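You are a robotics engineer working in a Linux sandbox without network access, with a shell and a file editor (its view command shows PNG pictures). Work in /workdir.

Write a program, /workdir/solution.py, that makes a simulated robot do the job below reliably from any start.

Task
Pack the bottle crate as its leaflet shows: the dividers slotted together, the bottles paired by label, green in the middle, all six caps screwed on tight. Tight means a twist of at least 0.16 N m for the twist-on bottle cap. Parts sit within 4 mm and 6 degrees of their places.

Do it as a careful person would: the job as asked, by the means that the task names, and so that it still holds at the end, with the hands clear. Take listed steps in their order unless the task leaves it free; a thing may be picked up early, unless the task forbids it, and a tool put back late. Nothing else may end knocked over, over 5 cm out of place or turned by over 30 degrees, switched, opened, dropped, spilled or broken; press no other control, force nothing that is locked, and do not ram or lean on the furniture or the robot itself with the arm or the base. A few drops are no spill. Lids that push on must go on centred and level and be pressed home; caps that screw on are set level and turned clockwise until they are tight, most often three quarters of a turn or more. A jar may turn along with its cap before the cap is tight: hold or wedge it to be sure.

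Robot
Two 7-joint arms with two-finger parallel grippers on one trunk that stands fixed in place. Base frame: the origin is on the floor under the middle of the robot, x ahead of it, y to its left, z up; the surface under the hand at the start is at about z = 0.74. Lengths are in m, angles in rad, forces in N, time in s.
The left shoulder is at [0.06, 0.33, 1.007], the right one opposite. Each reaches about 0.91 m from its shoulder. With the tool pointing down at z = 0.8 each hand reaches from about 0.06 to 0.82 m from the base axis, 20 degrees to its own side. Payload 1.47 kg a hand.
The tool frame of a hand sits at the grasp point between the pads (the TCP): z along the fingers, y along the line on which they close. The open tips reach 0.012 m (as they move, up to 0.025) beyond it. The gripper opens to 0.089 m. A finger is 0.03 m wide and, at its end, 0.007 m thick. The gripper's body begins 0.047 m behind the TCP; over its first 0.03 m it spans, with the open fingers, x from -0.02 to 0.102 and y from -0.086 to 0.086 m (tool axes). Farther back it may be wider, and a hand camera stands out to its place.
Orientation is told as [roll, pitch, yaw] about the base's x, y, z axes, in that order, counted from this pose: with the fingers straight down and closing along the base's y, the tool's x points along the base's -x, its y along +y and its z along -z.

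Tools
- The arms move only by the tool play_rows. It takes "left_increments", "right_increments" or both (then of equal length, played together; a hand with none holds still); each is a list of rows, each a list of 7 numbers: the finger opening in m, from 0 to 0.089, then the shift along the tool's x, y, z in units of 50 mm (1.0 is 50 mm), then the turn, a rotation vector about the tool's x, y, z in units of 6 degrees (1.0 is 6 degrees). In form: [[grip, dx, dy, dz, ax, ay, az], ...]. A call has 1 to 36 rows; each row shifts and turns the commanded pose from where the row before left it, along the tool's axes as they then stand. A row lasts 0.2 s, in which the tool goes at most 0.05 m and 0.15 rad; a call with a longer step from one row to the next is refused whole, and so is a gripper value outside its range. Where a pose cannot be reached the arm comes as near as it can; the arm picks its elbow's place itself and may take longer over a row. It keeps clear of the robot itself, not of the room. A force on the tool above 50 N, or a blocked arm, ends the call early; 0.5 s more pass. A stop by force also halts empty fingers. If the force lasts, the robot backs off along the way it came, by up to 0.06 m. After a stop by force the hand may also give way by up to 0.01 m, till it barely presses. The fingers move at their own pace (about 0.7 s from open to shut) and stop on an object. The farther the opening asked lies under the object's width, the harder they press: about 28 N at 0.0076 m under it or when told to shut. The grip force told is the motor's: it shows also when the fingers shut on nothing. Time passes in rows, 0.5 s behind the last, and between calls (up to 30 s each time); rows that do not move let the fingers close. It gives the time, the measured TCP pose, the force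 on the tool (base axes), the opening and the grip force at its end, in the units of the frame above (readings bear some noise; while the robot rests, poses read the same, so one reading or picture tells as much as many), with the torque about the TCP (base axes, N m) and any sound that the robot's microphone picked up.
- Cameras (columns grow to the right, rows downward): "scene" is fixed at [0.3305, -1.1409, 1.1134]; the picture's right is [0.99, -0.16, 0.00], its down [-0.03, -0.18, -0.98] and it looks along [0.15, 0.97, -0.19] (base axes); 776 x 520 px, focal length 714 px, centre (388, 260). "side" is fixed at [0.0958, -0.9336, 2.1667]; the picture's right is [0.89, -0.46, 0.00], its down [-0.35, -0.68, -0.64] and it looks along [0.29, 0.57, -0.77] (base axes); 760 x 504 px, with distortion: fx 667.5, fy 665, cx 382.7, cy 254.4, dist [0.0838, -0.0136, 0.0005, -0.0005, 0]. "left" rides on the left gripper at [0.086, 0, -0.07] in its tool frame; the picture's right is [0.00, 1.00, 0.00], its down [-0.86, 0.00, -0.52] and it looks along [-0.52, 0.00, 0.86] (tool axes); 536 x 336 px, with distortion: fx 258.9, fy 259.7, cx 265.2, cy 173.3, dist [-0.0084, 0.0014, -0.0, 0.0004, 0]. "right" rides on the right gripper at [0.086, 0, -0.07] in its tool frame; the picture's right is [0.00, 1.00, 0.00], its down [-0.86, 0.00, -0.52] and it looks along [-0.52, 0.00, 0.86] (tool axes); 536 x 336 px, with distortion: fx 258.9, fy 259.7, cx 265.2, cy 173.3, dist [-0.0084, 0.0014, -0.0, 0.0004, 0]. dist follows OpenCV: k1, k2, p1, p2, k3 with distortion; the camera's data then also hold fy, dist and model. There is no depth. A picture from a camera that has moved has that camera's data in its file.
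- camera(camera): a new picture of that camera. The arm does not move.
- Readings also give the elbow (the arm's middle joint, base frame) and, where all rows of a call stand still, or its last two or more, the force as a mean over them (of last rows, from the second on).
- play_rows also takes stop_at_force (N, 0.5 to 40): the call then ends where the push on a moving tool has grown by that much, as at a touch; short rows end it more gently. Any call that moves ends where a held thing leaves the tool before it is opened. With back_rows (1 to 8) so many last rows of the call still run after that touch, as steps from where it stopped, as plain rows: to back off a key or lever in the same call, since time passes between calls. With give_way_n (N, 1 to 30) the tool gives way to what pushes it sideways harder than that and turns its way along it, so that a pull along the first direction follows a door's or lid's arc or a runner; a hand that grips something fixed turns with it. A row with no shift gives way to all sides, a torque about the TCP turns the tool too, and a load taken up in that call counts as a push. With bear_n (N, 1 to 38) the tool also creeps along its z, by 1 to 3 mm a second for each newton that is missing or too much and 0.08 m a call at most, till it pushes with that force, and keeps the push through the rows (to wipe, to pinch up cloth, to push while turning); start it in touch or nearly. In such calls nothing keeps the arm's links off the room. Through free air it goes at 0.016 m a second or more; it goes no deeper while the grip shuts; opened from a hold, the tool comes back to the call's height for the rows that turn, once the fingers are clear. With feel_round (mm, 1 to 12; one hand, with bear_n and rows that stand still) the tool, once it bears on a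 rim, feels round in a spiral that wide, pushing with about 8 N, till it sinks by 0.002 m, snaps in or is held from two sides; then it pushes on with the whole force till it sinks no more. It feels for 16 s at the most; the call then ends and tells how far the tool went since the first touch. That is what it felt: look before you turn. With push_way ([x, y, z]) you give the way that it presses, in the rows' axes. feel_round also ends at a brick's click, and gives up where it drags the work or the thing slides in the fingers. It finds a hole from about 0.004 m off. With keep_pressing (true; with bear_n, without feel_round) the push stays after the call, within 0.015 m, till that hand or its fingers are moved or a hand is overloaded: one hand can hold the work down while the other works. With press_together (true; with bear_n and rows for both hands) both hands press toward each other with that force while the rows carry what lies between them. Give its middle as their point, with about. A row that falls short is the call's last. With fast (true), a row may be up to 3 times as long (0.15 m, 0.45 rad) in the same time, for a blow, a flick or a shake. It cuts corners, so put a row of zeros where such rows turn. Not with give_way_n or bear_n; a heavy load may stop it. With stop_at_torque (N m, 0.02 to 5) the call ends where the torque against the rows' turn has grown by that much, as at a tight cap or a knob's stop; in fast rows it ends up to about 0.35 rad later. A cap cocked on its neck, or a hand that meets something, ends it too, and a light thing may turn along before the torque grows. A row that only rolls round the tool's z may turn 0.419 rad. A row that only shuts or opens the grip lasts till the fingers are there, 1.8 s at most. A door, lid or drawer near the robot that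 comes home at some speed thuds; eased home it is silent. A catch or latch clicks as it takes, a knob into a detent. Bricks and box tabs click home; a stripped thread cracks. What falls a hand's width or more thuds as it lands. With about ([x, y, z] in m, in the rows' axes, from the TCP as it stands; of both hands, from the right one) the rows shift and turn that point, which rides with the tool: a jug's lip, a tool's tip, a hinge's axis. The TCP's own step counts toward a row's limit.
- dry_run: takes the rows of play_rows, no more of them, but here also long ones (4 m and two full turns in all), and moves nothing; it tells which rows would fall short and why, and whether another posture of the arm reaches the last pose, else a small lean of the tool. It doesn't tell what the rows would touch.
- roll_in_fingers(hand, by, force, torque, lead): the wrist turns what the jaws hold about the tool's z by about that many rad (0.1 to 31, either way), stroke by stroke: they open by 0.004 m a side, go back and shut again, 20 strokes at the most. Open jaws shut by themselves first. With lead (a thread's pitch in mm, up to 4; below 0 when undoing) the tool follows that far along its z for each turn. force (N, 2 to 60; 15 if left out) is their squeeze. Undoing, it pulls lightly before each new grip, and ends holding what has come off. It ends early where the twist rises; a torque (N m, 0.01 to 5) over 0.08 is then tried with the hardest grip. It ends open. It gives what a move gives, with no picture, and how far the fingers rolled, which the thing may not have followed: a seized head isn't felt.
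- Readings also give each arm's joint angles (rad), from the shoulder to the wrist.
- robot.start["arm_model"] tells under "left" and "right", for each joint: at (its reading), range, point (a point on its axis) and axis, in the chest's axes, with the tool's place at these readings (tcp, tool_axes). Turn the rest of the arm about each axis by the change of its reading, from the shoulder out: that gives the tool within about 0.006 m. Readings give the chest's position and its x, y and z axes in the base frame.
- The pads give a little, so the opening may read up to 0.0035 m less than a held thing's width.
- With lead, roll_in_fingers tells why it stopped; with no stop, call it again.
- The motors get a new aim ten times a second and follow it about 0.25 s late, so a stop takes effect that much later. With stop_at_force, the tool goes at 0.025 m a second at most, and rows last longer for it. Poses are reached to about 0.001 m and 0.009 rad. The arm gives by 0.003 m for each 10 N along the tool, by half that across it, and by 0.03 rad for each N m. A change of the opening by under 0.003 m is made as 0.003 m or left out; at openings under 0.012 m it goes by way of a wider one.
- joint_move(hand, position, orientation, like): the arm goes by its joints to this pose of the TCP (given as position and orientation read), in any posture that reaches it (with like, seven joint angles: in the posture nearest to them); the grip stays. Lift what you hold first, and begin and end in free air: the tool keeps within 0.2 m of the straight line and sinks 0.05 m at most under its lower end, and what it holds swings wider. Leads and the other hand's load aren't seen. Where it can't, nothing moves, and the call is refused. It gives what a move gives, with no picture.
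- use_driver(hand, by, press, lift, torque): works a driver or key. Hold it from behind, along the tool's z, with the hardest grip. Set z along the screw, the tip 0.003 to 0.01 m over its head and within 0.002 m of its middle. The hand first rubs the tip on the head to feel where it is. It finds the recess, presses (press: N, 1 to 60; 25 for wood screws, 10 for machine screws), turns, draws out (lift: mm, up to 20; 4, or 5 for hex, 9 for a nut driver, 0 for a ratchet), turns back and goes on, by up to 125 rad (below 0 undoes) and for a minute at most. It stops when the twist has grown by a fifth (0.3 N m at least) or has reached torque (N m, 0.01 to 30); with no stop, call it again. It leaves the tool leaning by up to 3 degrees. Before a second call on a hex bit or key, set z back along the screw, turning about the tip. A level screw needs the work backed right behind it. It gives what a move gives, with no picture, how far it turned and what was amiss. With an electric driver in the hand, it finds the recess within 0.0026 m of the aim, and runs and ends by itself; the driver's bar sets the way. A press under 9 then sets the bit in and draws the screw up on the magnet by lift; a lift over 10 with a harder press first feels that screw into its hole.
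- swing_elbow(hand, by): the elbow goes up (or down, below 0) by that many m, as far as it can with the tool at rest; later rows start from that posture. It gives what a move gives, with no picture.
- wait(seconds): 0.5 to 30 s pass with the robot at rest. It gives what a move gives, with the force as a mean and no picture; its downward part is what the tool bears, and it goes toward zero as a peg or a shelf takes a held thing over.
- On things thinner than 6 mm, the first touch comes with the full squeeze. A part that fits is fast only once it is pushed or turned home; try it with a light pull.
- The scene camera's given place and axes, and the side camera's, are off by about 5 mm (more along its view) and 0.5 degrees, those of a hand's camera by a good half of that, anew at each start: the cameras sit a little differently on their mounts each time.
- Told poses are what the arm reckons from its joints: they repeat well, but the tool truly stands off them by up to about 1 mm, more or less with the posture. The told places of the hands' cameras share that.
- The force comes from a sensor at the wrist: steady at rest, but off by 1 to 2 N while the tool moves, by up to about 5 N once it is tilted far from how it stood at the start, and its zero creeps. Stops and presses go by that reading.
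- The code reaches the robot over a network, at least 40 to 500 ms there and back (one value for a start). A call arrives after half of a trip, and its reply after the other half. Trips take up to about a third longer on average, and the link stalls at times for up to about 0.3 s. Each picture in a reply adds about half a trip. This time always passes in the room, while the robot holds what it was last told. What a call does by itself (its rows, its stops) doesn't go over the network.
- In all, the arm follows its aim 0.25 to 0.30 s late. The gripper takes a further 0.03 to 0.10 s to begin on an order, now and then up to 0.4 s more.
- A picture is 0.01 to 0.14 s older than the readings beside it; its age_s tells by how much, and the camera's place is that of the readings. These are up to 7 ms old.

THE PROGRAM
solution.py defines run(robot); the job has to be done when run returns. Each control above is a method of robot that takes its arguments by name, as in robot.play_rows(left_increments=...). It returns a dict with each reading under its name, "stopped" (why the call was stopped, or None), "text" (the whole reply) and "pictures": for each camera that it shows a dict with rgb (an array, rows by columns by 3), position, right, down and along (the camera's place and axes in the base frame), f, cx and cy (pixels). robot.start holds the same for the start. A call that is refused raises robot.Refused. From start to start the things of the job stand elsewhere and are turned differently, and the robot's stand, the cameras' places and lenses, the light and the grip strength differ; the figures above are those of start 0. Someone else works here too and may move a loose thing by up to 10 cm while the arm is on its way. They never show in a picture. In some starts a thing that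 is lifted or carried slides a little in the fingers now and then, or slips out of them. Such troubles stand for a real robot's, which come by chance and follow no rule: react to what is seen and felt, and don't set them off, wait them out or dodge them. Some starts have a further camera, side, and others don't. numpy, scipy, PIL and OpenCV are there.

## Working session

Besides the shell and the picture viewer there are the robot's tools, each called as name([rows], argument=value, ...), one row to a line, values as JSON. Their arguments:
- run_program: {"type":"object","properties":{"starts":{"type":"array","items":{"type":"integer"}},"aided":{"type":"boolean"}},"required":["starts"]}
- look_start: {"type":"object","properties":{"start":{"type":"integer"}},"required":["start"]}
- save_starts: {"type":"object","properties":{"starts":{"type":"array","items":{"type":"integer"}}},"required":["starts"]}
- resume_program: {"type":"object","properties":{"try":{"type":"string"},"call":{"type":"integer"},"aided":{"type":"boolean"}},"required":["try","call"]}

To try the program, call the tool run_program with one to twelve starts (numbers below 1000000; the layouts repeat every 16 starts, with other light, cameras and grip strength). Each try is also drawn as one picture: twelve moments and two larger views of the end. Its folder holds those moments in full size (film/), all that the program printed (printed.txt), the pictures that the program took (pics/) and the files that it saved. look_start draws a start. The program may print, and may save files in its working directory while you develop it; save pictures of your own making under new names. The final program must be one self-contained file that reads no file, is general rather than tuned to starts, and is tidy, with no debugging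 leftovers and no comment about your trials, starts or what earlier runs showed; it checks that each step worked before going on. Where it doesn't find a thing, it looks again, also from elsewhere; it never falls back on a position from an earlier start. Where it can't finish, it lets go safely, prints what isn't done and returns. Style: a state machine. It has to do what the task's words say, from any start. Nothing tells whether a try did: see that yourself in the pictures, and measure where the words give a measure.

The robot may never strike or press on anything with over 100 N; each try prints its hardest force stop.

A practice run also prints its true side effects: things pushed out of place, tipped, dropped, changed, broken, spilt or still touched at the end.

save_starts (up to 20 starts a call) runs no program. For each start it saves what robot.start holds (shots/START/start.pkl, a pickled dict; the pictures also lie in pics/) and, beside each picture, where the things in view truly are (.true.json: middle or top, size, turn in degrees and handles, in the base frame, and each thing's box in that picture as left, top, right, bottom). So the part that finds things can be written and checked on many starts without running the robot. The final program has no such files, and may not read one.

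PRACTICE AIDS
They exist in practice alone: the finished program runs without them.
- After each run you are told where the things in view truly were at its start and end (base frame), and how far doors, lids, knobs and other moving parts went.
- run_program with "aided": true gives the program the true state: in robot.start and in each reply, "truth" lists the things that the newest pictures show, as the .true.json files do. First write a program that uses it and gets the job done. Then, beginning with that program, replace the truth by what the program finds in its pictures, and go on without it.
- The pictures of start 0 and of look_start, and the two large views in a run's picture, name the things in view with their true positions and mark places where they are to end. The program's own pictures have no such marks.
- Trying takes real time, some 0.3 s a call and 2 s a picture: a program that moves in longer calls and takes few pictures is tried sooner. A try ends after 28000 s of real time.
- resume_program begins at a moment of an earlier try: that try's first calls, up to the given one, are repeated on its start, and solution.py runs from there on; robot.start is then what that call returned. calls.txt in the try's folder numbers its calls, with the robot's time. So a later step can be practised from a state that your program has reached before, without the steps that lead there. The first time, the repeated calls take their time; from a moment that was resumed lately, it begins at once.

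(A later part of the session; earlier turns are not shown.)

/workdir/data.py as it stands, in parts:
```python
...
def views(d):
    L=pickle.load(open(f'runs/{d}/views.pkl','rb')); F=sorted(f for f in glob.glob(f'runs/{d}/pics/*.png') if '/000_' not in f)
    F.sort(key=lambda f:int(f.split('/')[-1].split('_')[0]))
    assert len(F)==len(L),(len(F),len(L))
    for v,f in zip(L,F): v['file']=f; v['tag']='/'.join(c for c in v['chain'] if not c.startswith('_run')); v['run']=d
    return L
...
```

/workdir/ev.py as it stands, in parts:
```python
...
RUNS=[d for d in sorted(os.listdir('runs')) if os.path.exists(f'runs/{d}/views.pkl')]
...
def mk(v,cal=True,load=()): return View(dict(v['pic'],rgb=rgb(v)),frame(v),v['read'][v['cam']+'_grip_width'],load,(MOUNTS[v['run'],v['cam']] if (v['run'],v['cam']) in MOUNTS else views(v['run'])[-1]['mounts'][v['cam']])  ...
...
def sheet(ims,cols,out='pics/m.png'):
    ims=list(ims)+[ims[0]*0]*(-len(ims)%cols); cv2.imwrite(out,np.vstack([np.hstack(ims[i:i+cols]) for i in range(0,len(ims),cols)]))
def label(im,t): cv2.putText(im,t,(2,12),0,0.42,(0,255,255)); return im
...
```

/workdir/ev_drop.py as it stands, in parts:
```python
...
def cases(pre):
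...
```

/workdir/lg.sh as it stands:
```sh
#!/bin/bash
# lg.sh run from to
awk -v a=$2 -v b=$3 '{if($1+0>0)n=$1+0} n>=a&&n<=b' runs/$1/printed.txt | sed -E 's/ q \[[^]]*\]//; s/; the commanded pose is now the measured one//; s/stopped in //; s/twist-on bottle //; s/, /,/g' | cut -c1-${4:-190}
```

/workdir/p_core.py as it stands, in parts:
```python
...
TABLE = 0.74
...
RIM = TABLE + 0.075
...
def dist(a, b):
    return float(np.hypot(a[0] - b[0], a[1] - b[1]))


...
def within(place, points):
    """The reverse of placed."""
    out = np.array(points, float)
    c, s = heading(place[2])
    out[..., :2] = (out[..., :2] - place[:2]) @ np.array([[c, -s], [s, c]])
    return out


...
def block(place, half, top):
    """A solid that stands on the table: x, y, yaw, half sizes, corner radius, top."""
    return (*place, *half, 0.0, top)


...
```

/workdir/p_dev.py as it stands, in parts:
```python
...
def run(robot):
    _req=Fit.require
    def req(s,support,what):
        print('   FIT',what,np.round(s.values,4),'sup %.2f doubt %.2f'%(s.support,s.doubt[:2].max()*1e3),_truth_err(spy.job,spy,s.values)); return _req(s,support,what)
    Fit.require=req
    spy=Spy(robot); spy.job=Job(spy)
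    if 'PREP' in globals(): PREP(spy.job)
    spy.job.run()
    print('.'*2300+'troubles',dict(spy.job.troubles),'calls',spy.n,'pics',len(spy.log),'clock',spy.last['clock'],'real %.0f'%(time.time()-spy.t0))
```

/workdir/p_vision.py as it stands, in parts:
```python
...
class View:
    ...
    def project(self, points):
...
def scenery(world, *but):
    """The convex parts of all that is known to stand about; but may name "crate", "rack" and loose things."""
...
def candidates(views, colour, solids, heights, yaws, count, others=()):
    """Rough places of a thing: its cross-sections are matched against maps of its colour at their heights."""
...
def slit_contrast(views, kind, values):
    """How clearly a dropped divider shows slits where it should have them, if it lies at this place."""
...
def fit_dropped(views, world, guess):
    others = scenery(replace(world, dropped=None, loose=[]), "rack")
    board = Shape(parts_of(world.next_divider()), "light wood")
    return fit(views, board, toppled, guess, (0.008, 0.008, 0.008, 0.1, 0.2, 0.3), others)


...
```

run_program(starts=[8,9,10,11,12,13,14,15], aided=true)

```text
start 8: the program ran to its end; ended at 864 s after 461 calls; force stops 0; side effects: none; picture: runs/027_start8/film.png
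truly, at the start (base frame, m): bottle crate middle [0.681, 0.025, 0.777], turned -139.0 degrees; long divider middle [0.782, -0.213, 0.779], turned -74.0 degrees; short divider middle [0.701, -0.236, 0.779], turned -74.0 degrees; short divider middle [0.741, -0.225, 0.779], turned -74.0 degrees; ripe mango bottle middle [0.712, 0.229, 0.814], turned 148.0 degrees; ripe mango bottle middle [0.503, 0.421, 0.814], turned 120.0 degrees; green mango bottle middle [0.622, 0.329, 0.814], turned -27.0 degrees; green mango bottle middle [0.664, 0.43, 0.814], turned -12.0 degrees; mango milk bottle middle [0.813, 0.368, 0.814], turned -64.0 degrees; mango milk bottle middle [0.576, 0.239, 0.814], turned 74.0 degrees; twist-on bottle cap middle [0.487, -0.066, 0.748], turned -99.0 degrees; twist-on bottle cap middle [0.593, -0.278, 0.748], turned -73.0 degrees; twist-on bottle cap middle [0.511, -0.309, 0.748], turned 90.0 degrees; twist-on bottle cap middle [0.515, -0.133, 0.748], turned 37.0 degrees; twist-on bottle cap middle [0.589, -0.194, 0.748], turned -93.0 degrees; twist-on bottle cap middle [0.654, -0.343, 0.748], turned 109.0 degrees
truly, at the end (base frame, m): bottle crate middle [0.571, 0.0, 0.777], turned 180.0 degrees; long divider middle [0.729, -0.225, 0.775], turned -74.0 degrees; short divider middle [0.674, -0.244, 0.779], turned -74.0 degrees; short divider middle [0.713, -0.232, 0.779], turned -74.0 degrees; ripe mango bottle middle [0.636, 0.031, 0.822], turned 57.0 degrees; ripe mango bottle middle [0.631, -0.032, 0.822], turned 90.0 degrees; green mango bottle middle [0.571, -0.03, 0.822], turned -35.0 degrees; green mango bottle middle [0.572, 0.03, 0.822], turned -38.0 degrees; mango milk bottle middle [0.509, 0.034, 0.822], turned -79.0 degrees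; mango milk bottle middle [0.509, -0.03, 0.822], turned 23.0 degrees; twist-on bottle cap middle [0.571, -0.03, 0.892], turned -69.0 degrees; twist-on bottle cap middle [0.572, 0.03, 0.892], turned -93.0 degrees; twist-on bottle cap middle [0.509, -0.03, 0.892], turned 88.0 degrees; twist-on bottle cap middle [0.631, -0.032, 0.892], turned 27.0 degrees; twist-on bottle cap middle [0.636, 0.031, 0.892], turned 157.0 degrees; twist-on bottle cap middle [0.509, 0.034, 0.891], turned 146.0 degrees
.0889 0.2 q [-0.1, 0.1, -0.1, 1.6, 0.0, 1.4, -1.0] 
Not done: 0 dividers to fit, 0 bottles to place, 6 caps to screw tight, and the last check.
............................................................................................................................................................................................................................................................................................................................................................................................................................................................................................................................................................................................................................................................................................................................................................................................................................................................................................................................................................................................................................................................................................................................................................................................................................................................................................................................................................................................................................................................................................................................................................................................................................................................................................................................................................................................................................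................................................................................................................................................................................................................................................................................................................................................................................................................................................................................................................................................................troubles {0: 4} calls 461 pics 111 clock 864.0 real 638

start 9: the program ran to its end; ended at 1476 s after 791 calls; force stops 0; side effects: none; picture: runs/027_start9/film.png
truly, at the start (base frame, m): bottle crate middle [0.604, 0.13, 0.777], turned 53.0 degrees; long divider middle [0.714, -0.149, 0.779], turned -107.0 degrees; short divider middle [0.633, -0.125, 0.779], turned -107.0 degrees; short divider middle [0.673, -0.137, 0.779], turned -107.0 degrees; ripe mango bottle middle [0.685, 0.301, 0.814], turned 173.0 degrees; ripe mango bottle middle [0.588, 0.463, 0.814], turned -70.0 degrees; green mango bottle middle [0.48, 0.398, 0.814], turned -2.0 degrees; green mango bottle middle [0.72, 0.498, 0.814], turned 134.0 degrees; mango milk bottle middle [0.774, 0.416, 0.814], turned 87.0 degrees; mango milk bottle middle [0.596, 0.316, 0.814], turned -17.0 degrees; twist-on bottle cap middle [0.401, 0.154, 0.748], turned -14.0 degrees; twist-on bottle cap middle [0.402, -0.122, 0.748], turned -76.0 degrees; twist-on bottle cap middle [0.442, -0.206, 0.748], turned -83.0 degrees; twist-on bottle cap middle [0.55, -0.075, 0.748], turned -91.0 degrees; twist-on bottle cap middle [0.4, -0.043, 0.748], turned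 -179.0 degrees; twist-on bottle cap middle [0.485, -0.072, 0.748], turned -124.0 degrees
truly, at the end (base frame, m): bottle crate middle [0.503, 0.091, 0.777], turned 0.0 degrees; long divider middle [0.567, 0.119, 0.799], turned 3.0 degrees; short divider middle [0.633, -0.125, 0.779], turned -107.0 degrees; short divider middle [0.673, -0.137, 0.779], turned -107.0 degrees; ripe mango bottle middle [0.568, 0.423, 0.814], turned 151.0 degrees; ripe mango bottle middle [0.558, 0.058, 0.822], turned -39.0 degrees; green mango bottle middle [0.48, 0.398, 0.814], turned -2.0 degrees; green mango bottle middle [0.72, 0.498, 0.814], turned 134.0 degrees; mango milk bottle middle [0.774, 0.416, 0.814], turned 87.0 degrees; mango milk bottle middle [0.596, 0.316, 0.814], turned -17.0 degrees; twist-on bottle cap middle [0.51, -0.157, 0.748], turned -14.0 degrees; twist-on bottle cap middle [0.402, -0.122, 0.748], turned -76.0 degrees; twist-on bottle cap middle [0.442, -0.206, 0.748], turned -83.0 degrees; twist-on bottle cap middle [0.55, -0.075, 0.748], turned -91.0 degrees; twist-on bottle cap middle [0.4, -0.043, 0.748], turned -179.0 degrees; twist-on bottle cap middle [0.485, -0.072, 0.748], turned -124.0 degrees
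0.0, 0.1, -0.2, 1.6, 0.0, 1.4, -1.0] 
Not done: 0 dividers to fit, 5 bottles to place, 6 caps to screw tight, and the last check.
..............................................................................................................................................................................................................................................................................................................................................................................................................................................................................................................................................................................................................................................................................................................................................................................................................................................................................................................................................................................................................................................................................................................................................................................................................................................................................................................................................................................................................................................................................................................................................................................................................................................................................................................................................................................................................................................................................................................................................................................................................................................................................................................................................................................................................................................................................................................................................................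..............................troubles {0: 4, 3: 3, 4: 5} calls 791 pics 166 clock 1475.4 real 1277

start 10: the program ran to its end; ended at 850 s after 488 calls; force stops 0; side effects: none; picture: runs/027_start10/film.png
truly, at the start (base frame, m): bottle crate middle [0.636, 0.145, 0.777], turned -87.0 degrees; long divider middle [0.717, -0.119, 0.779], turned -78.0 degrees; short divider middle [0.635, -0.136, 0.779], turned -78.0 degrees; short divider middle [0.676, -0.128, 0.779], turned -78.0 degrees; ripe mango bottle middle [0.749, 0.302, 0.814], turned -109.0 degrees; ripe mango bottle middle [0.512, 0.494, 0.814], turned 84.0 degrees; green mango bottle middle [0.659, 0.417, 0.814], turned -25.0 degrees; green mango bottle middle [0.825, 0.541, 0.814], turned -171.0 degrees; mango milk bottle middle [0.798, 0.401, 0.814], turned -178.0 degrees; mango milk bottle middle [0.588, 0.304, 0.814], turned 38.0 degrees; twist-on bottle cap middle [0.511, 0.036, 0.748], turned -128.0 degrees; twist-on bottle cap middle [0.46, -0.094, 0.748], turned -116.0 degrees; twist-on bottle cap middle [0.454, -0.182, 0.748], turned 137.0 degrees; twist-on bottle cap middle [0.553, -0.028, 0.748], turned -93.0 degrees; twist-on bottle cap middle [0.552, -0.1, 0.748], turned -126.0 degrees; twist-on bottle cap middle [0.532, -0.188, 0.748], turned 164.0 degrees
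truly, at the end (base frame, m): bottle crate middle [0.54, 0.045, 0.777], turned 0.0 degrees; long divider middle [0.789, -0.089, 0.741], turned -71.0 degrees; short divider middle [0.634, -0.136, 0.779], turned -79.0 degrees; short divider middle [0.674, -0.128, 0.779], turned -79.0 degrees; ripe mango bottle middle [0.606, 0.076, 0.822], turned -166.0 degrees; ripe mango bottle middle [0.601, 0.012, 0.822], turned 51.0 degrees; green mango bottle middle [0.543, 0.014, 0.822], turned -38.0 degrees; green mango bottle middle [0.538, 0.078, 0.822], turned 159.0 degrees; mango milk bottle middle [0.475, 0.076, 0.822], turned 142.0 degrees; mango milk bottle middle [0.481, 0.014, 0.822], turned -17.0 degrees; twist-on bottle cap middle [0.538, 0.078, 0.892], turned 45.0 degrees; twist-on bottle cap middle [0.606, 0.076, 0.891], turned -114.0 degrees; twist-on bottle cap middle [0.475, 0.076, 0.892], turned 136.0 degrees; twist-on bottle cap middle [0.543, 0.014, 0.892], turned -137.0 degrees; twist-on bottle cap middle [0.601, 0.012, 0.892], turned -148.0 degrees; twist-on bottle cap middle [0.481, 0.014, 0.892], turned 152.0 degrees
.0888 0.2 q [-0.1, 0.1, -0.1, 1.6, 0.0, 1.4, -1.0] 
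Not done: 0 dividers to fit, 0 bottles to place, 6 caps to screw tight, and the last check.
............................................................................................................................................................................................................................................................................................................................................................................................................................................................................................................................................................................................................................................................................................................................................................................................................................................................................................................................................................................................................................................................................................................................................................................................................................................................................................................................................................................................................................................................................................................................................................................................................................................................................................................................................................................................................................................................................................................................................................................................................................................................................................................................................................................................................................................................................................................................................................................................troubles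 {0: 4} calls 488 pics 117 clock 850.2 real 638

start 11: the program ran to its end; ended at 997 s after 460 calls; force stops 0; side effects: none; picture: runs/027_start11/film.png
truly, at the start (base frame, m): bottle crate middle [0.636, 0.135, 0.777], turned 2.0 degrees; long divider middle [0.737, -0.147, 0.779], turned -98.0 degrees; short divider middle [0.653, -0.135, 0.779], turned -98.0 degrees; short divider middle [0.695, -0.141, 0.779], turned -98.0 degrees; ripe mango bottle middle [0.676, 0.271, 0.814], turned 175.0 degrees; ripe mango bottle middle [0.545, 0.497, 0.814], turned -47.0 degrees; green mango bottle middle [0.581, 0.41, 0.814], turned -9.0 degrees; green mango bottle middle [0.739, 0.49, 0.814], turned 175.0 degrees; mango milk bottle middle [0.688, 0.388, 0.814], turned 163.0 degrees; mango milk bottle middle [0.584, 0.267, 0.814], turned 93.0 degrees; twist-on bottle cap middle [0.471, 0.057, 0.748], turned -41.0 degrees; twist-on bottle cap middle [0.476, -0.131, 0.748], turned 154.0 degrees; twist-on bottle cap middle [0.451, -0.202, 0.748], turned -133.0 degrees; twist-on bottle cap middle [0.619, -0.028, 0.748], turned 164.0 degrees; twist-on bottle cap middle [0.551, 0.006, 0.748], turned -44.0 degrees; twist-on bottle cap middle [0.576, -0.204, 0.748], turned 26.0 degrees
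truly, at the end (base frame, m): bottle crate middle [0.534, 0.046, 0.777], turned 0.0 degrees; long divider middle [0.765, -0.118, 0.761], turned -82.0 degrees; short divider middle [0.653, -0.135, 0.779], turned -98.0 degrees; short divider middle [0.694, -0.14, 0.779], turned -98.0 degrees; ripe mango bottle middle [0.601, 0.076, 0.822], turned 98.0 degrees; ripe mango bottle middle [0.594, 0.016, 0.822], turned -81.0 degrees; green mango bottle middle [0.534, 0.017, 0.822], turned -23.0 degrees; green mango bottle middle [0.536, 0.075, 0.822], turned 144.0 degrees; mango milk bottle middle [0.475, 0.079, 0.822], turned 122.0 degrees; mango milk bottle middle [0.474, 0.012, 0.822], turned 56.0 degrees; twist-on bottle cap middle [0.594, 0.016, 0.892], turned 171.0 degrees; twist-on bottle cap middle [0.534, 0.017, 0.892], turned 165.0 degrees; twist-on bottle cap middle [0.475, 0.079, 0.892], turned -123.0 degrees; twist-on bottle cap middle [0.536, 0.075, 0.892], turned 95.0 degrees; twist-on bottle cap middle [0.601, 0.076, 0.891], turned -30.0 degrees; twist-on bottle cap middle [0.474, 0.012, 0.892], turned 4.0 degrees
0.0888 0.0 q [-0.2, 0.1, 0.0, 1.6, 0.0, 1.4, -1.0] 
Not done: 0 dividers to fit, 0 bottles to place, 6 caps to screw tight, and the last check.
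............................................................................................................................................................................................................................................................................................................................................................................................................................................................................................................................................................................................................................................................................................................................................................................................................................................................................................................................................................................................................................................................................................................................................................................................................................................................................................................................................................................................................................................................................................................................................................................................................................................................................................................................................................................................................................................................................................................................................................................................................................................................................................................................................................................................................................................................................................................................................................................................troubles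 {0: 4} calls 460 pics 110 clock 996.8 real 700

start 12: the program ran to its end; ended at 777 s after 439 calls; force stops 0; side effects: none; picture: runs/027_start12/film.png
truly, at the start (base frame, m): bottle crate middle [0.612, -0.054, 0.777], turned 165.0 degrees; long divider middle [0.757, -0.302, 0.779], turned -78.0 degrees; short divider middle [0.675, -0.32, 0.779], turned -78.0 degrees; short divider middle [0.716, -0.311, 0.779], turned -78.0 degrees; ripe mango bottle middle [0.784, 0.137, 0.814], turned 120.0 degrees; ripe mango bottle middle [0.557, 0.345, 0.814], turned -6.0 degrees; green mango bottle middle [0.517, 0.195, 0.814], turned 3.0 degrees; green mango bottle middle [0.649, 0.288, 0.814], turned -10.0 degrees; mango milk bottle middle [0.789, 0.236, 0.814], turned -127.0 degrees; mango milk bottle middle [0.633, 0.12, 0.814], turned -47.0 degrees; twist-on bottle cap middle [0.525, -0.185, 0.748], turned -90.0 degrees; twist-on bottle cap middle [0.501, -0.252, 0.748], turned -9.0 degrees; twist-on bottle cap middle [0.504, -0.35, 0.748], turned 61.0 degrees; twist-on bottle cap middle [0.601, -0.184, 0.748], turned -87.0 degrees; twist-on bottle cap middle [0.608, -0.248, 0.748], turned -91.0 degrees; twist-on bottle cap middle [0.57, -0.34, 0.748], turned -11.0 degrees
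truly, at the end (base frame, m): bottle crate middle [0.571, 0.001, 0.777], turned 180.0 degrees; long divider middle [0.732, -0.311, 0.775], turned -78.0 degrees; short divider middle [0.674, -0.32, 0.779], turned -78.0 degrees; short divider middle [0.714, -0.311, 0.779], turned -78.0 degrees; ripe mango bottle middle [0.632, 0.035, 0.822], turned 55.0 degrees; ripe mango bottle middle [0.635, -0.032, 0.822], turned -49.0 degrees; green mango bottle middle [0.57, -0.03, 0.822], turned 12.0 degrees; green mango bottle middle [0.572, 0.031, 0.822], turned -40.0 degrees; mango milk bottle middle [0.509, 0.029, 0.822], turned -141.0 degrees; mango milk bottle middle [0.509, -0.029, 0.822], turned -52.0 degrees; twist-on bottle cap middle [0.632, 0.035, 0.892], turned -73.0 degrees; twist-on bottle cap middle [0.572, 0.031, 0.892], turned -1.0 degrees; twist-on bottle cap middle [0.509, 0.029, 0.892], turned -38.0 degrees; twist-on bottle cap middle [0.635, -0.032, 0.892], turned -76.0 degrees; twist-on bottle cap middle [0.57, -0.03, 0.892], turned -91.0 degrees; twist-on bottle cap middle [0.509, -0.029, 0.892], turned -35.0 degrees
.0887 0.2 q [-0.1, 0.1, -0.1, 1.6, 0.0, 1.4, -1.0] 
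Not done: 0 dividers to fit, 0 bottles to place, 6 caps to screw tight, and the last check.
............................................................................................................................................................................................................................................................................................................................................................................................................................................................................................................................................................................................................................................................................................................................................................................................................................................................................................................................................................................................................................................................................................................................................................................................................................................................................................................................................................................................................................................................................................................................................................................................................................................................................................................................................................................................................................................................................................................................................................................................................................................................................................................................................................................................................................................................................................................................................................................................troubles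 {0: 4} calls 439 pics 105 clock 777.0 real 563

start 13: the program ran to its end; ended at 1316 s after 722 calls; force stops 0; side effects: none; picture: runs/027_start13/film.png
truly, at the start (base frame, m): bottle crate middle [0.624, -0.105, 0.777], turned 170.0 degrees; long divider middle [0.693, -0.306, 0.779], turned -98.0 degrees; short divider middle [0.61, -0.294, 0.779], turned -98.0 degrees; short divider middle [0.651, -0.3, 0.779], turned -98.0 degrees; ripe mango bottle middle [0.606, 0.107, 0.814], turned -6.0 degrees; ripe mango bottle middle [0.469, 0.315, 0.814], turned 56.0 degrees; green mango bottle middle [0.412, 0.185, 0.814], turned -8.0 degrees; green mango bottle middle [0.833, 0.212, 0.814], turned -142.0 degrees; mango milk bottle middle [0.583, 0.205, 0.814], turned 105.0 degrees; mango milk bottle middle [0.484, 0.067, 0.814], turned 14.0 degrees; twist-on bottle cap middle [0.45, -0.097, 0.748], turned 81.0 degrees; twist-on bottle cap middle [0.458, -0.31, 0.748], turned -124.0 degrees; twist-on bottle cap middle [0.426, -0.39, 0.748], turned -46.0 degrees; twist-on bottle cap middle [0.422, -0.206, 0.748], turned 144.0 degrees; twist-on bottle cap middle [0.543, -0.277, 0.748], turned -85.0 degrees; twist-on bottle cap middle [0.526, -0.358, 0.748], turned -10.0 degrees
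truly, at the end (base frame, m): bottle crate middle [0.54, -0.045, 0.777], turned 180.0 degrees; long divider middle [0.572, -0.023, 0.789], turned 8.0 degrees; short divider middle [0.609, -0.294, 0.779], turned -98.0 degrees; short divider middle [0.651, -0.3, 0.779], turned -98.0 degrees; ripe mango bottle middle [0.509, 0.3, 0.814], turned 54.0 degrees; ripe mango bottle middle [0.602, -0.078, 0.822], turned 58.0 degrees; green mango bottle middle [0.412, 0.185, 0.814], turned -8.0 degrees; green mango bottle middle [0.833, 0.212, 0.814], turned -142.0 degrees; mango milk bottle middle [0.583, 0.205, 0.814], turned 105.0 degrees; mango milk bottle middle [0.484, 0.067, 0.814], turned 14.0 degrees; twist-on bottle cap middle [0.5, -0.209, 0.748], turned -148.0 degrees; twist-on bottle cap middle [0.458, -0.31, 0.748], turned -124.0 degrees; twist-on bottle cap middle [0.426, -0.39, 0.748], turned -46.0 degrees; twist-on bottle cap middle [0.422, -0.206, 0.748], turned 144.0 degrees; twist-on bottle cap middle [0.543, -0.277, 0.748], turned -85.0 degrees; twist-on bottle cap middle [0.526, -0.358, 0.748], turned -10.0 degrees
0 q [-0.2, 0.1, 0.0, 1.6, -0.0, 1.4, -1.0] 
Not done: 0 dividers to fit, 5 bottles to place, 6 caps to screw tight, and the last check.
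............................................................................................................................................................................................................................................................................................................................................................................................................................................................................................................................................................................................................................................................................................................................................................................................................................................................................................................................................................................................................................................................................................................................................................................................................................................................................................................................................................................................................................................................................................................................................................................................................................................................................................................................................................................................................................................................................................................................................................................................................................................................................................................................................................................................................................................................................................................................................................................................troubles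 {0: 4, 4: 5} calls 722 pics 150 clock 1315.8 real 1061

start 14: the program ran to its end; ended at 598 s after 314 calls; force stops 0; side effects: none; picture: runs/027_start14/film.png
truly, at the start (base frame, m): bottle crate middle [0.515, 0.071, 0.777], turned -86.0 degrees; long divider middle [0.719, -0.21, 0.779], turned -62.0 degrees; short divider middle [0.644, -0.249, 0.779], turned -62.0 degrees; short divider middle [0.682, -0.229, 0.779], turned -62.0 degrees; ripe mango bottle middle [0.666, 0.167, 0.814], turned 179.0 degrees; ripe mango bottle middle [0.455, 0.42, 0.814], turned -12.0 degrees; green mango bottle middle [0.425, 0.285, 0.814], turned 111.0 degrees; green mango bottle middle [0.546, 0.385, 0.814], turned -114.0 degrees; mango milk bottle middle [0.631, 0.271, 0.814], turned 161.0 degrees; mango milk bottle middle [0.365, 0.135, 0.814], turned -97.0 degrees; twist-on bottle cap middle [0.369, -0.083, 0.748], turned 46.0 degrees; twist-on bottle cap middle [0.392, -0.159, 0.748], turned 176.0 degrees; twist-on bottle cap middle [0.359, -0.291, 0.748], turned 59.0 degrees; twist-on bottle cap middle [0.36, -0.012, 0.748], turned -118.0 degrees; twist-on bottle cap middle [0.52, -0.198, 0.748], turned -105.0 degrees; twist-on bottle cap middle [0.502, -0.322, 0.748], turned 100.0 degrees
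truly, at the end (base frame, m): bottle crate middle [0.515, 0.075, 0.777], turned 0.0 degrees; long divider middle [0.728, -0.206, 0.779], turned -62.0 degrees; short divider middle [0.655, -0.248, 0.779], turned -62.0 degrees; short divider middle [0.692, -0.228, 0.779], turned -62.0 degrees; ripe mango bottle middle [0.666, 0.167, 0.814], turned 179.0 degrees; ripe mango bottle middle [0.455, 0.42, 0.814], turned -12.0 degrees; green mango bottle middle [0.425, 0.285, 0.814], turned 111.0 degrees; green mango bottle middle [0.546, 0.385, 0.814], turned -114.0 degrees; mango milk bottle middle [0.631, 0.271, 0.814], turned 161.0 degrees; mango milk bottle middle [0.365, 0.135, 0.814], turned -97.0 degrees; twist-on bottle cap middle [0.369, -0.083, 0.748], turned 46.0 degrees; twist-on bottle cap middle [0.392, -0.159, 0.748], turned 176.0 degrees; twist-on bottle cap middle [0.359, -0.291, 0.748], turned 59.0 degrees; twist-on bottle cap middle [0.36, -0.012, 0.748], turned -118.0 degrees; twist-on bottle cap middle [0.52, -0.198, 0.748], turned -105.0 degrees; twist-on bottle cap middle [0.502, -0.322, 0.748], turned 100.0 degrees
 0.016 0.0 q [-0.0, 0.1, -0.2, 1.6, 0.0, 1.4, -1.0] 
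Not done: 3 dividers to fit, 6 bottles to place, 6 caps to screw tight, and the last check.
............................................................................................................................................................................................................................................................................................................................................................................................................................................................................................................................................................................................................................................................................................................................................................................................................................................................................................................................................................................................................................................................................................................................................................................................................................................................................................................................................................................................................................................................................................................................................................................................................................................................................................................................................................................................................................................................................................................................................................................................................................................................................................................................................................................................................................................................................................................................................................................................troubles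 {0: 5} calls 314 pics 77 clock 598.1 real 544

start 15: the program ran to its end; ended at 660 s after 374 calls; force stops 0; side effects: bc long is still touched; picture: runs/027_start15/film.png
truly, at the start (base frame, m): bottle crate middle [0.625, 0.095, 0.777], turned -90.0 degrees; long divider middle [0.748, -0.178, 0.779], turned -90.0 degrees; short divider middle [0.664, -0.179, 0.779], turned -90.0 degrees; short divider middle [0.706, -0.178, 0.779], turned -90.0 degrees; ripe mango bottle middle [0.738, 0.276, 0.814], turned -45.0 degrees; ripe mango bottle middle [0.542, 0.457, 0.814], turned -75.0 degrees; green mango bottle middle [0.496, 0.354, 0.814], turned -174.0 degrees; green mango bottle middle [0.892, 0.452, 0.814], turned 1.0 degrees; mango milk bottle middle [0.635, 0.424, 0.814], turned -171.0 degrees; mango milk bottle middle [0.536, 0.254, 0.814], turned -53.0 degrees; twist-on bottle cap middle [0.47, 0.049, 0.748], turned -160.0 degrees; twist-on bottle cap middle [0.503, -0.127, 0.748], turned -91.0 degrees; twist-on bottle cap middle [0.449, -0.218, 0.748], turned 165.0 degrees; twist-on bottle cap middle [0.511, -0.026, 0.748], turned 68.0 degrees; twist-on bottle cap middle [0.605, -0.097, 0.748], turned 0.0 degrees; twist-on bottle cap middle [0.579, -0.162, 0.748], turned -79.0 degrees
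truly, at the end (base frame, m): bottle crate middle [0.54, 0.05, 0.777], turned -180.0 degrees; long divider middle [0.489, -0.48, 1.077], turned 45.0 degrees; short divider middle [0.674, -0.176, 0.779], turned -91.0 degrees; short divider middle [0.716, -0.176, 0.779], turned -91.0 degrees; ripe mango bottle middle [0.738, 0.276, 0.814], turned -45.0 degrees; ripe mango bottle middle [0.542, 0.457, 0.814], turned -75.0 degrees; green mango bottle middle [0.496, 0.354, 0.814], turned -174.0 degrees; green mango bottle middle [0.892, 0.452, 0.814], turned 1.0 degrees; mango milk bottle middle [0.635, 0.424, 0.814], turned -171.0 degrees; mango milk bottle middle [0.536, 0.254, 0.814], turned -53.0 degrees; twist-on bottle cap middle [0.541, -0.084, 0.748], turned 88.0 degrees; twist-on bottle cap middle [0.503, -0.127, 0.748], turned -91.0 degrees; twist-on bottle cap middle [0.449, -0.218, 0.748], turned 165.0 degrees; twist-on bottle cap middle [0.529, -0.215, 0.748], turned 96.0 degrees; twist-on bottle cap middle [0.605, -0.097, 0.748], turned 0.0 degrees; twist-on bottle cap middle [0.579, -0.162, 0.748], turned -79.0 degrees
.0031 24.8 q [-0.2, 0.1, -0.0, 1.6, 0.0, 1.4, -1.0] 
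Not done: 3 dividers to fit, 6 bottles to place, 6 caps to screw tight, and the last check.
............................................................................................................................................................................................................................................................................................................................................................................................................................................................................................................................................................................................................................................................................................................................................................................................................................................................................................................................................................................................................................................................................................................................................................................................................................................................................................................................................................................................................................................................................................................................................................................................................................................................................................................................................................................................................................................................................................................................................................................................................................................................................................................................................................................................................................................................................................................................................................................................troubles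 {0: 5} calls 374 pics 87 clock 659.8 real 593
```

```bash
cd /workdir && sed -i "s/print('.'\*2300+'troubles'/print(' '*2200+'troubles'/" p_dev.py; cat > dv.sh <<'E'
for r in runs/$1_*; do echo "== ${r##*start}: $(sed '/^SKIP_DIV/q' $r/printed.txt | grep -E '^[A-Z_]+: |^DROP|pick_divider_up/jaws|pass_divider/jaws|FIT dropped|divider in the fingers \[' | sed -E 's/^([0-9]+) [0-9]+ [a-z_\/]*(pass|up)[a-z_]*\/jaws ([LR]).* w ([0-9.]+) .*/\1 \2 \3 \4/; s/PICK_DIVIDER_UP/P/; s/TAKE_DIVIDER/T/; s/FIT_DIVIDER/F/; s/the //g; s/ *FIT (dropped|long|short) divider//; s/ doubt.*//; s/  +/ /g; s/(\.[0-9]{3})[0-9]/\1/g; s/ something on their way down//' | cut -c1-56 | uniq | tr '\n' '|')"; done
E
bash dv.sh 027; cat > t1.py <<'E'
from ev import *
ims=[]
for r in [r for r in RUNS if r[:3]==sys.argv[1]]:
    V=views(r); T=open(f'runs/{r}/printed.txt').read().split('\n'); ns=[int(T[k+1].split()[0]) for k,l in enumerate(T) if l.startswith('DROP')]
    for n in ns[-1:]:
        vs=[v for v in V if v['n']>n and v['tag']=='survey/look_down'][:6]
        D=[t for v in vs for t in v['truth'] if ('long divider'==t['name'] if len(ns)==1 else 'divider' in t['name'] and t['tilt']>4)]
        if not D: continue
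        c=np.array(D[0]['centre']); v=min(vs,key=lambda v:dist(v['pic']['position'],c)); p=mk(v).project(c); print(r[9:],c*1e3,D[0]['tilt'],within(v['world']['rack'],c[:2])*1e3)
        im=cv2.getRectSubPix(rgb(v)[...,::-1].copy(),(170,170),(float(p[0]),float(p[1]))); ims.append(label(cv2.resize(im,None,fx=1.5,fy=1.5,interpolation=cv2.INTER_CUBIC),r[9:]))
sheet(ims,4)
E
python t1.py 027
```

```text
== 10: DROP kind 1| [ 0.756 -0.088 0.747 1.768 -0.005 1.748] sup 0.96|135 up L 0.0|P: fingers did not get dropped divider| [ 0.788 -0.089 0.744 1.912 -0.021 1.634] sup 0.96|P: no hand can get at dropped divider| [ 0.788 -0.090 0.745 1.915 -0.034 1.651] sup 0.91|P: no hand can get at dropped divider|SKIP_DIVIDERS: yes|
== 11: SET_CRATE: cap is not seen|DROP kind 1|P: no hand can get at dropped divider|SKIP_DIVIDERS: yes|
== 12: T: stopped in row 3 (right hand): held thing left tool; |DROP kind 0|T: fingers closed to 0.000 m, which is no long divider|SKIP_DIVIDERS: yes|
== 13: DROP kind 0| [ 0.726 -0.316 0.755 1.431 0.004 2.016 ] sup 0.94|117 up R 0.056|125 pass L 0.012|126 pass R 0.088|P: long divider has left fingers|T: fingers closed to 0.000 m, which is no long divider|SKIP_DIVIDERS: yes|
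== 14: SET_CRATE: crate is not seen|DROP kind 0| in fingers [-0.008 0.049 0.035] sup 0.33|F: long divider in fingers is not seen| in fingers [-0.008 0.048 0.036 ] sup 0.34|F: long divider in fingers is not seen| in fingers [-0.008 0.047 0.010] sup 0.66| in fingers [-0.009 0.045 0.016] sup 0.68| in fingers [-0.009 0.045 0.013] sup 0.68| in fingers [-0.008 0.045 0.019] sup 0.68| in fingers [-0.008 0.045 0.016] sup 0.69| in fingers [-0.009 0.045 0.013 ] sup 0.63|PUT_DOWN: divider does not go into its grooves| in fingers [-0.009 0.045 0.020] sup 0.70| in fingers [-0.009 0.045 0.015] sup 0.68| in fingers [-0.008 0.045 0.016] sup 0.72| in fingers [-0.010 0.045 0.011] sup 0.67| in fingers [-0.009 0.045 0.011] sup 0.66|
== 15: DROP kind 0|T: fingers met| [ 0.740 -0.185 0.768 1.574 0.002 0.878] sup 0.73|158 up R 0.002|159 up R 0.011| in fingers [-0.086 0.059 0.000] sup 0.77| in fingers [-0.086 0.058 0.000] sup 0.69| in fingers [-0.086 0.059 0.003] sup 0.69| in fingers [-0.086 0.059 -0.000] sup 0.70| in fingers [-0.086 0.059 0.001] sup 0.71| in fingers [-0.085 0.057 0.007 ] sup 0.72|F: divider does not go into its grooves| in fingers [-0.083 0.059 0.147] sup 0.76| in fingers [-0.083 0.059 0.148] sup 0.70| in fingers [-0.083 0.060 0.150] sup 0.71| in fingers [-0.082 0.059 0.156] sup 0.70| in fingers [-0.083 0.060 0.157] sup 0.72| in fingers [-0.083 0.060 0.158 ] sup 0.72|F: divider does not go into its grooves| in fingers [-0.081 0.058 0.301 ] sup 0.74|PUT_DOWN: divider's grooves are out of reach| in fingers [-0.080 0.059 0.301] sup 0.72|
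== 8: SET_CRATE: cap is not seen|DROP kind 1|F: stopped in row 5 (right hand): held thing left tool; |T: fingers closed to 0.000 m, which is no long divider|SKIP_DIVIDERS: yes|
== 9: DROP kind 1| [ 0.592 -0.076 0.751 4.39 0.007 1.242] sup 0.94|126 up L 0.060|135 pass R 0.009|136 pass L 0.088|P: long divider has left fingers|RECOVER: right hand fell short by 0.031 m and 0.06 rad|T: fingers closed to 0.000 m, which is no long divider|SKIP_DIVIDERS: yes|
10 [757. -88. 746.] 98 [87.75 20.71]
11 [ 765. -118.  761.] 123 [66.2  32.15]
12 [ 732. -311.  775.] 31 [16.64 -2.84]
13 [ 727. -317.  755.] 116 [77.38 -6.96]
14 [ 708. -205.  797.] 0 [35.49  9.17]
15 [ 734. -186.  779.] 1 [26.71 -6.91]
8 [ 729. -225.  775.] 31 [15.79  2.41]
9 [592. -76. 751.] 73 [-94.76  35.12]
```

View /workdir/pics/m.png

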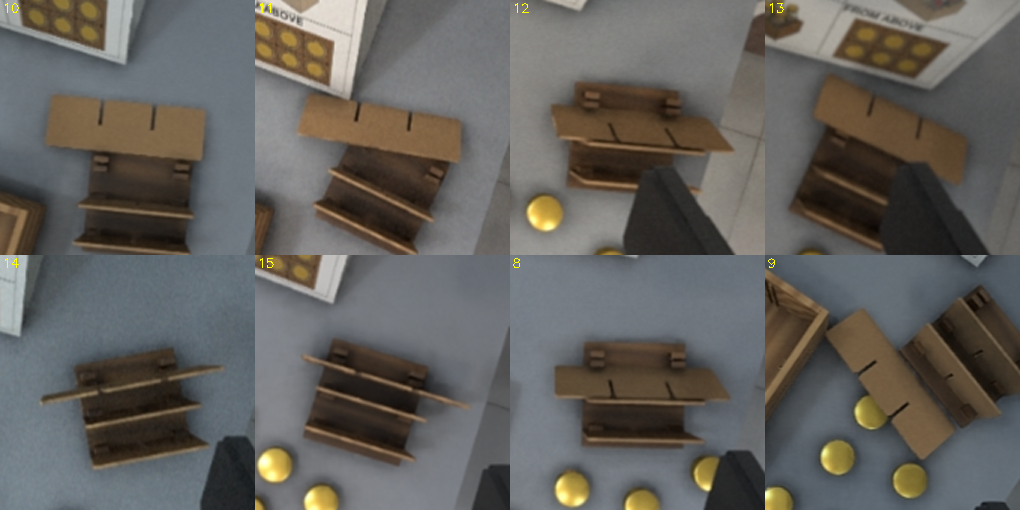

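```bash
cd /workdir && ./lg.sh 027_start13 124 130 210 | cut -d' ' -f1,3- | sed 's/pick_divider_up.pass_divider//'; ./lg.sh 027_start9 135 142 230 | cut -d' ' -f1,3- | sed 's/pick_divider_up.pass_divider//'; cat > t2.py <<'E'
from ev_drop import *
for name,X,W,D in cases(['027']):
    if not any(k in name for k in ('_12n','_8n')): continue
    W.loose=[]; c=D[0][:3]; near=sorted(X,key=lambda v:dist(v.place,c))[:4]
    f=max((fit_dropped(near,W,[*c,W.rack[2]+np.pi/2,0,r]) for r in (.54,-.54)),key=lambda f:f.support)
    print(name,f.values,f.support,[round(float(slit_contrast([v],'long divider',f.values)),2) for v in near])
    print([np.round([*(g[:2]-c[:2])*1e3,np.degrees(g[2]-W.rack[2])]).tolist() for g in candidates(X,"light wood",[block((0,0,0),(.092,.01),RIM)],[TABLE+.042],np.radians(np.arange(0,180,6)),6,scenery(W,"rack"))])
E
python t2.py
```

```text
124 /blocked/<genexpr>/move R [0.5652,-0.0891,1.0383] [0,0,180] F [0.2,-0.4,0.2] T [0.06,0.02,0.01] w 0.0563 27.8 
125 /jaws L [0.5204,-0.0605,1.0218] [91,0,180] F [-1.1,-0.7,2.1] T [-0.71,-0.01,0.15] w 0.0128 27.8 
126 /jaws R [0.5648,-0.0896,1.039] [0,0,-180] F [0.2,-0.4,0.5] T [0.05,0.03,0.0] w 0.0887 0.1 
127 /move R [0.5651,-0.0889,1.0986] [0,0,-180] F [0.2,-0.2,0.7] T [0.01,0.03,0.0] w 0.0887 0.1 
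128 /park/travel/move R [0.5498,-0.4196,1.0788] [0,0,-180] F [0.1,0.4,0.6] T [-0.06,0.02,0.01] w 0.0887 0.0 
129 /park/swing R [0.5501,-0.4202,1.0796] [0,0,-135] F [0.1,-0.4,0.8] T [0.04,0.03,0.01] w 0.0887 0.0 
PICK_DIVIDER_UP: long divider has left the fingers
130 recover/clear_hands/jaws L [0.52,-0.0604,1.0198] [90,0,180] F [-1.0,-1.9,-0.7] T [-0.11,0.0,0.13] w 0.0248 0.1 
135 /jaws R [0.521,0.0593,1.0202] [-89,1,180] F [2.5,-1.7,-1.1] T [-0.36,-0.41,0.11] w 0.0092 25.8 
136 /jaws L [0.4237,0.0937,1.0277] [-2,-20,-179] F [-0.3,-0.1,0.0] T [0.04,-0.04,-0.01] w 0.0888 0.0 
137 /move L [0.4241,0.0921,1.082] [0,-20,-180] F [-0.6,0.0,-0.3] T [0.02,-0.06,0.0] w 0.0888 0.0 
138 /park/travel/move L [0.5495,0.4206,1.0795] [0,0,-180] F [-0.5,-0.1,-0.2] T [0.01,-0.08,0.0] w 0.0888 0.0 
139 /park/swing L [0.5497,0.4204,1.0795] [0,0,135] F [-0.3,0.2,0.0] T [-0.02,-0.04,0.0] w 0.0888 0.2 
PICK_DIVIDER_UP: long divider has left the fingers
140 recover/clear_hands/move R [0.5206,0.0599,0.9126] [80,90,-10] F [0.2,0.2,-0.7] T [0.08,0.04,0.02] w 0.0028 22.9 
141 recover/clear_hands/move R [0.5216,0.0604,0.8816] [87,90,-3] F [0.2,0.3,0.1] T [0.14,0.03,0.02] w 0.0028 23.3 row 9 (right hand): TOUCH
142 recover/clear_hands/jaws R [0.5208,0.0594,0.8816] [98,90,8] F [0.1,0.1,-0.6] T [0.1,0.03,0.01] w 0.0148 0.0 
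027_12n101 [ 0.732 -0.312  0.774  1.79  -0.01  -0.553] 0.7796610169491526 [0.33, 0.04, -0.02, 0.0]
[[-400.0, 1051.0, 77.0], [-400.0, 1019.0, 77.0], [-296.0, 763.0, 125.0], [-340.0, 931.0, 131.0], [300.0, 1015.0, 77.0], [-320.0, 783.0, 125.0]]
027_8n115 [ 0.729 -0.225  0.778  1.852 -0.005 -0.554] 0.6878787878787879 [0.4, 0.04, 0.04, 0.13]
[[-401.0, 957.0, 74.0], [-401.0, 925.0, 74.0], [-337.0, 837.0, 128.0], [-273.0, 741.0, 68.0], [-245.0, 709.0, 146.0], [-365.0, 857.0, 128.0]]
```

```bash
cd /workdir && ls && wc -l p_*.py && cat build.sh
```

```text
bak
base.py
build.sh
camq.py
capt.py
cover.py
cstat.py
cw.py
data.py
dv.sh
ed.py
ev.py
ev_a.py
ev_b.py
ev_c.py
ev_cal.py
ev_d.py
ev_dim.py
ev_drop.py
ev_fall.py
ev_fit.py
ev_held.py
ev_neg.py
ev_r.py
ev_stock.py
ev_sur.py
ev_sur2.py
ev_up.py
ev_up2.py
ev_wb.py
fin.py
iktest.py
kin.py
lg.sh
meas.py
mkprep.py
mont.py
mounts.pkl
moved.py
p_core.py
p_core_old.py
p_dev.py
p_job.py
p_job_old.py
p_truth.py
p_vision.py
p_vision_old.py
pics
plan_test.py
pm.py
prep.py
prep_div.py
prep_drop.py
relyaw.py
rep.py
runs
shots
solution.py
st.py
start0
t1.py
t2.py
tr.py
util.py
   460 p_core.py
   349 p_core_old.py
    43 p_dev.py
   860 p_job.py
   625 p_job_old.py
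    54 p_truth.py
   504 p_vision.py
   367 p_vision_old.py
  3262 total
#!/bin/bash
# build.sh truth|dev|final
case $1 in
truth) cat p_core.py p_truth.py p_job.py p_dev.py $2 > solution.py;;
dev) cat p_core.py p_vision.py p_job.py p_dev.py $2 > solution.py;;
final) cat p_core.py p_vision.py p_job.py > solution.py;;
esac
python3 -c "import solution"
```

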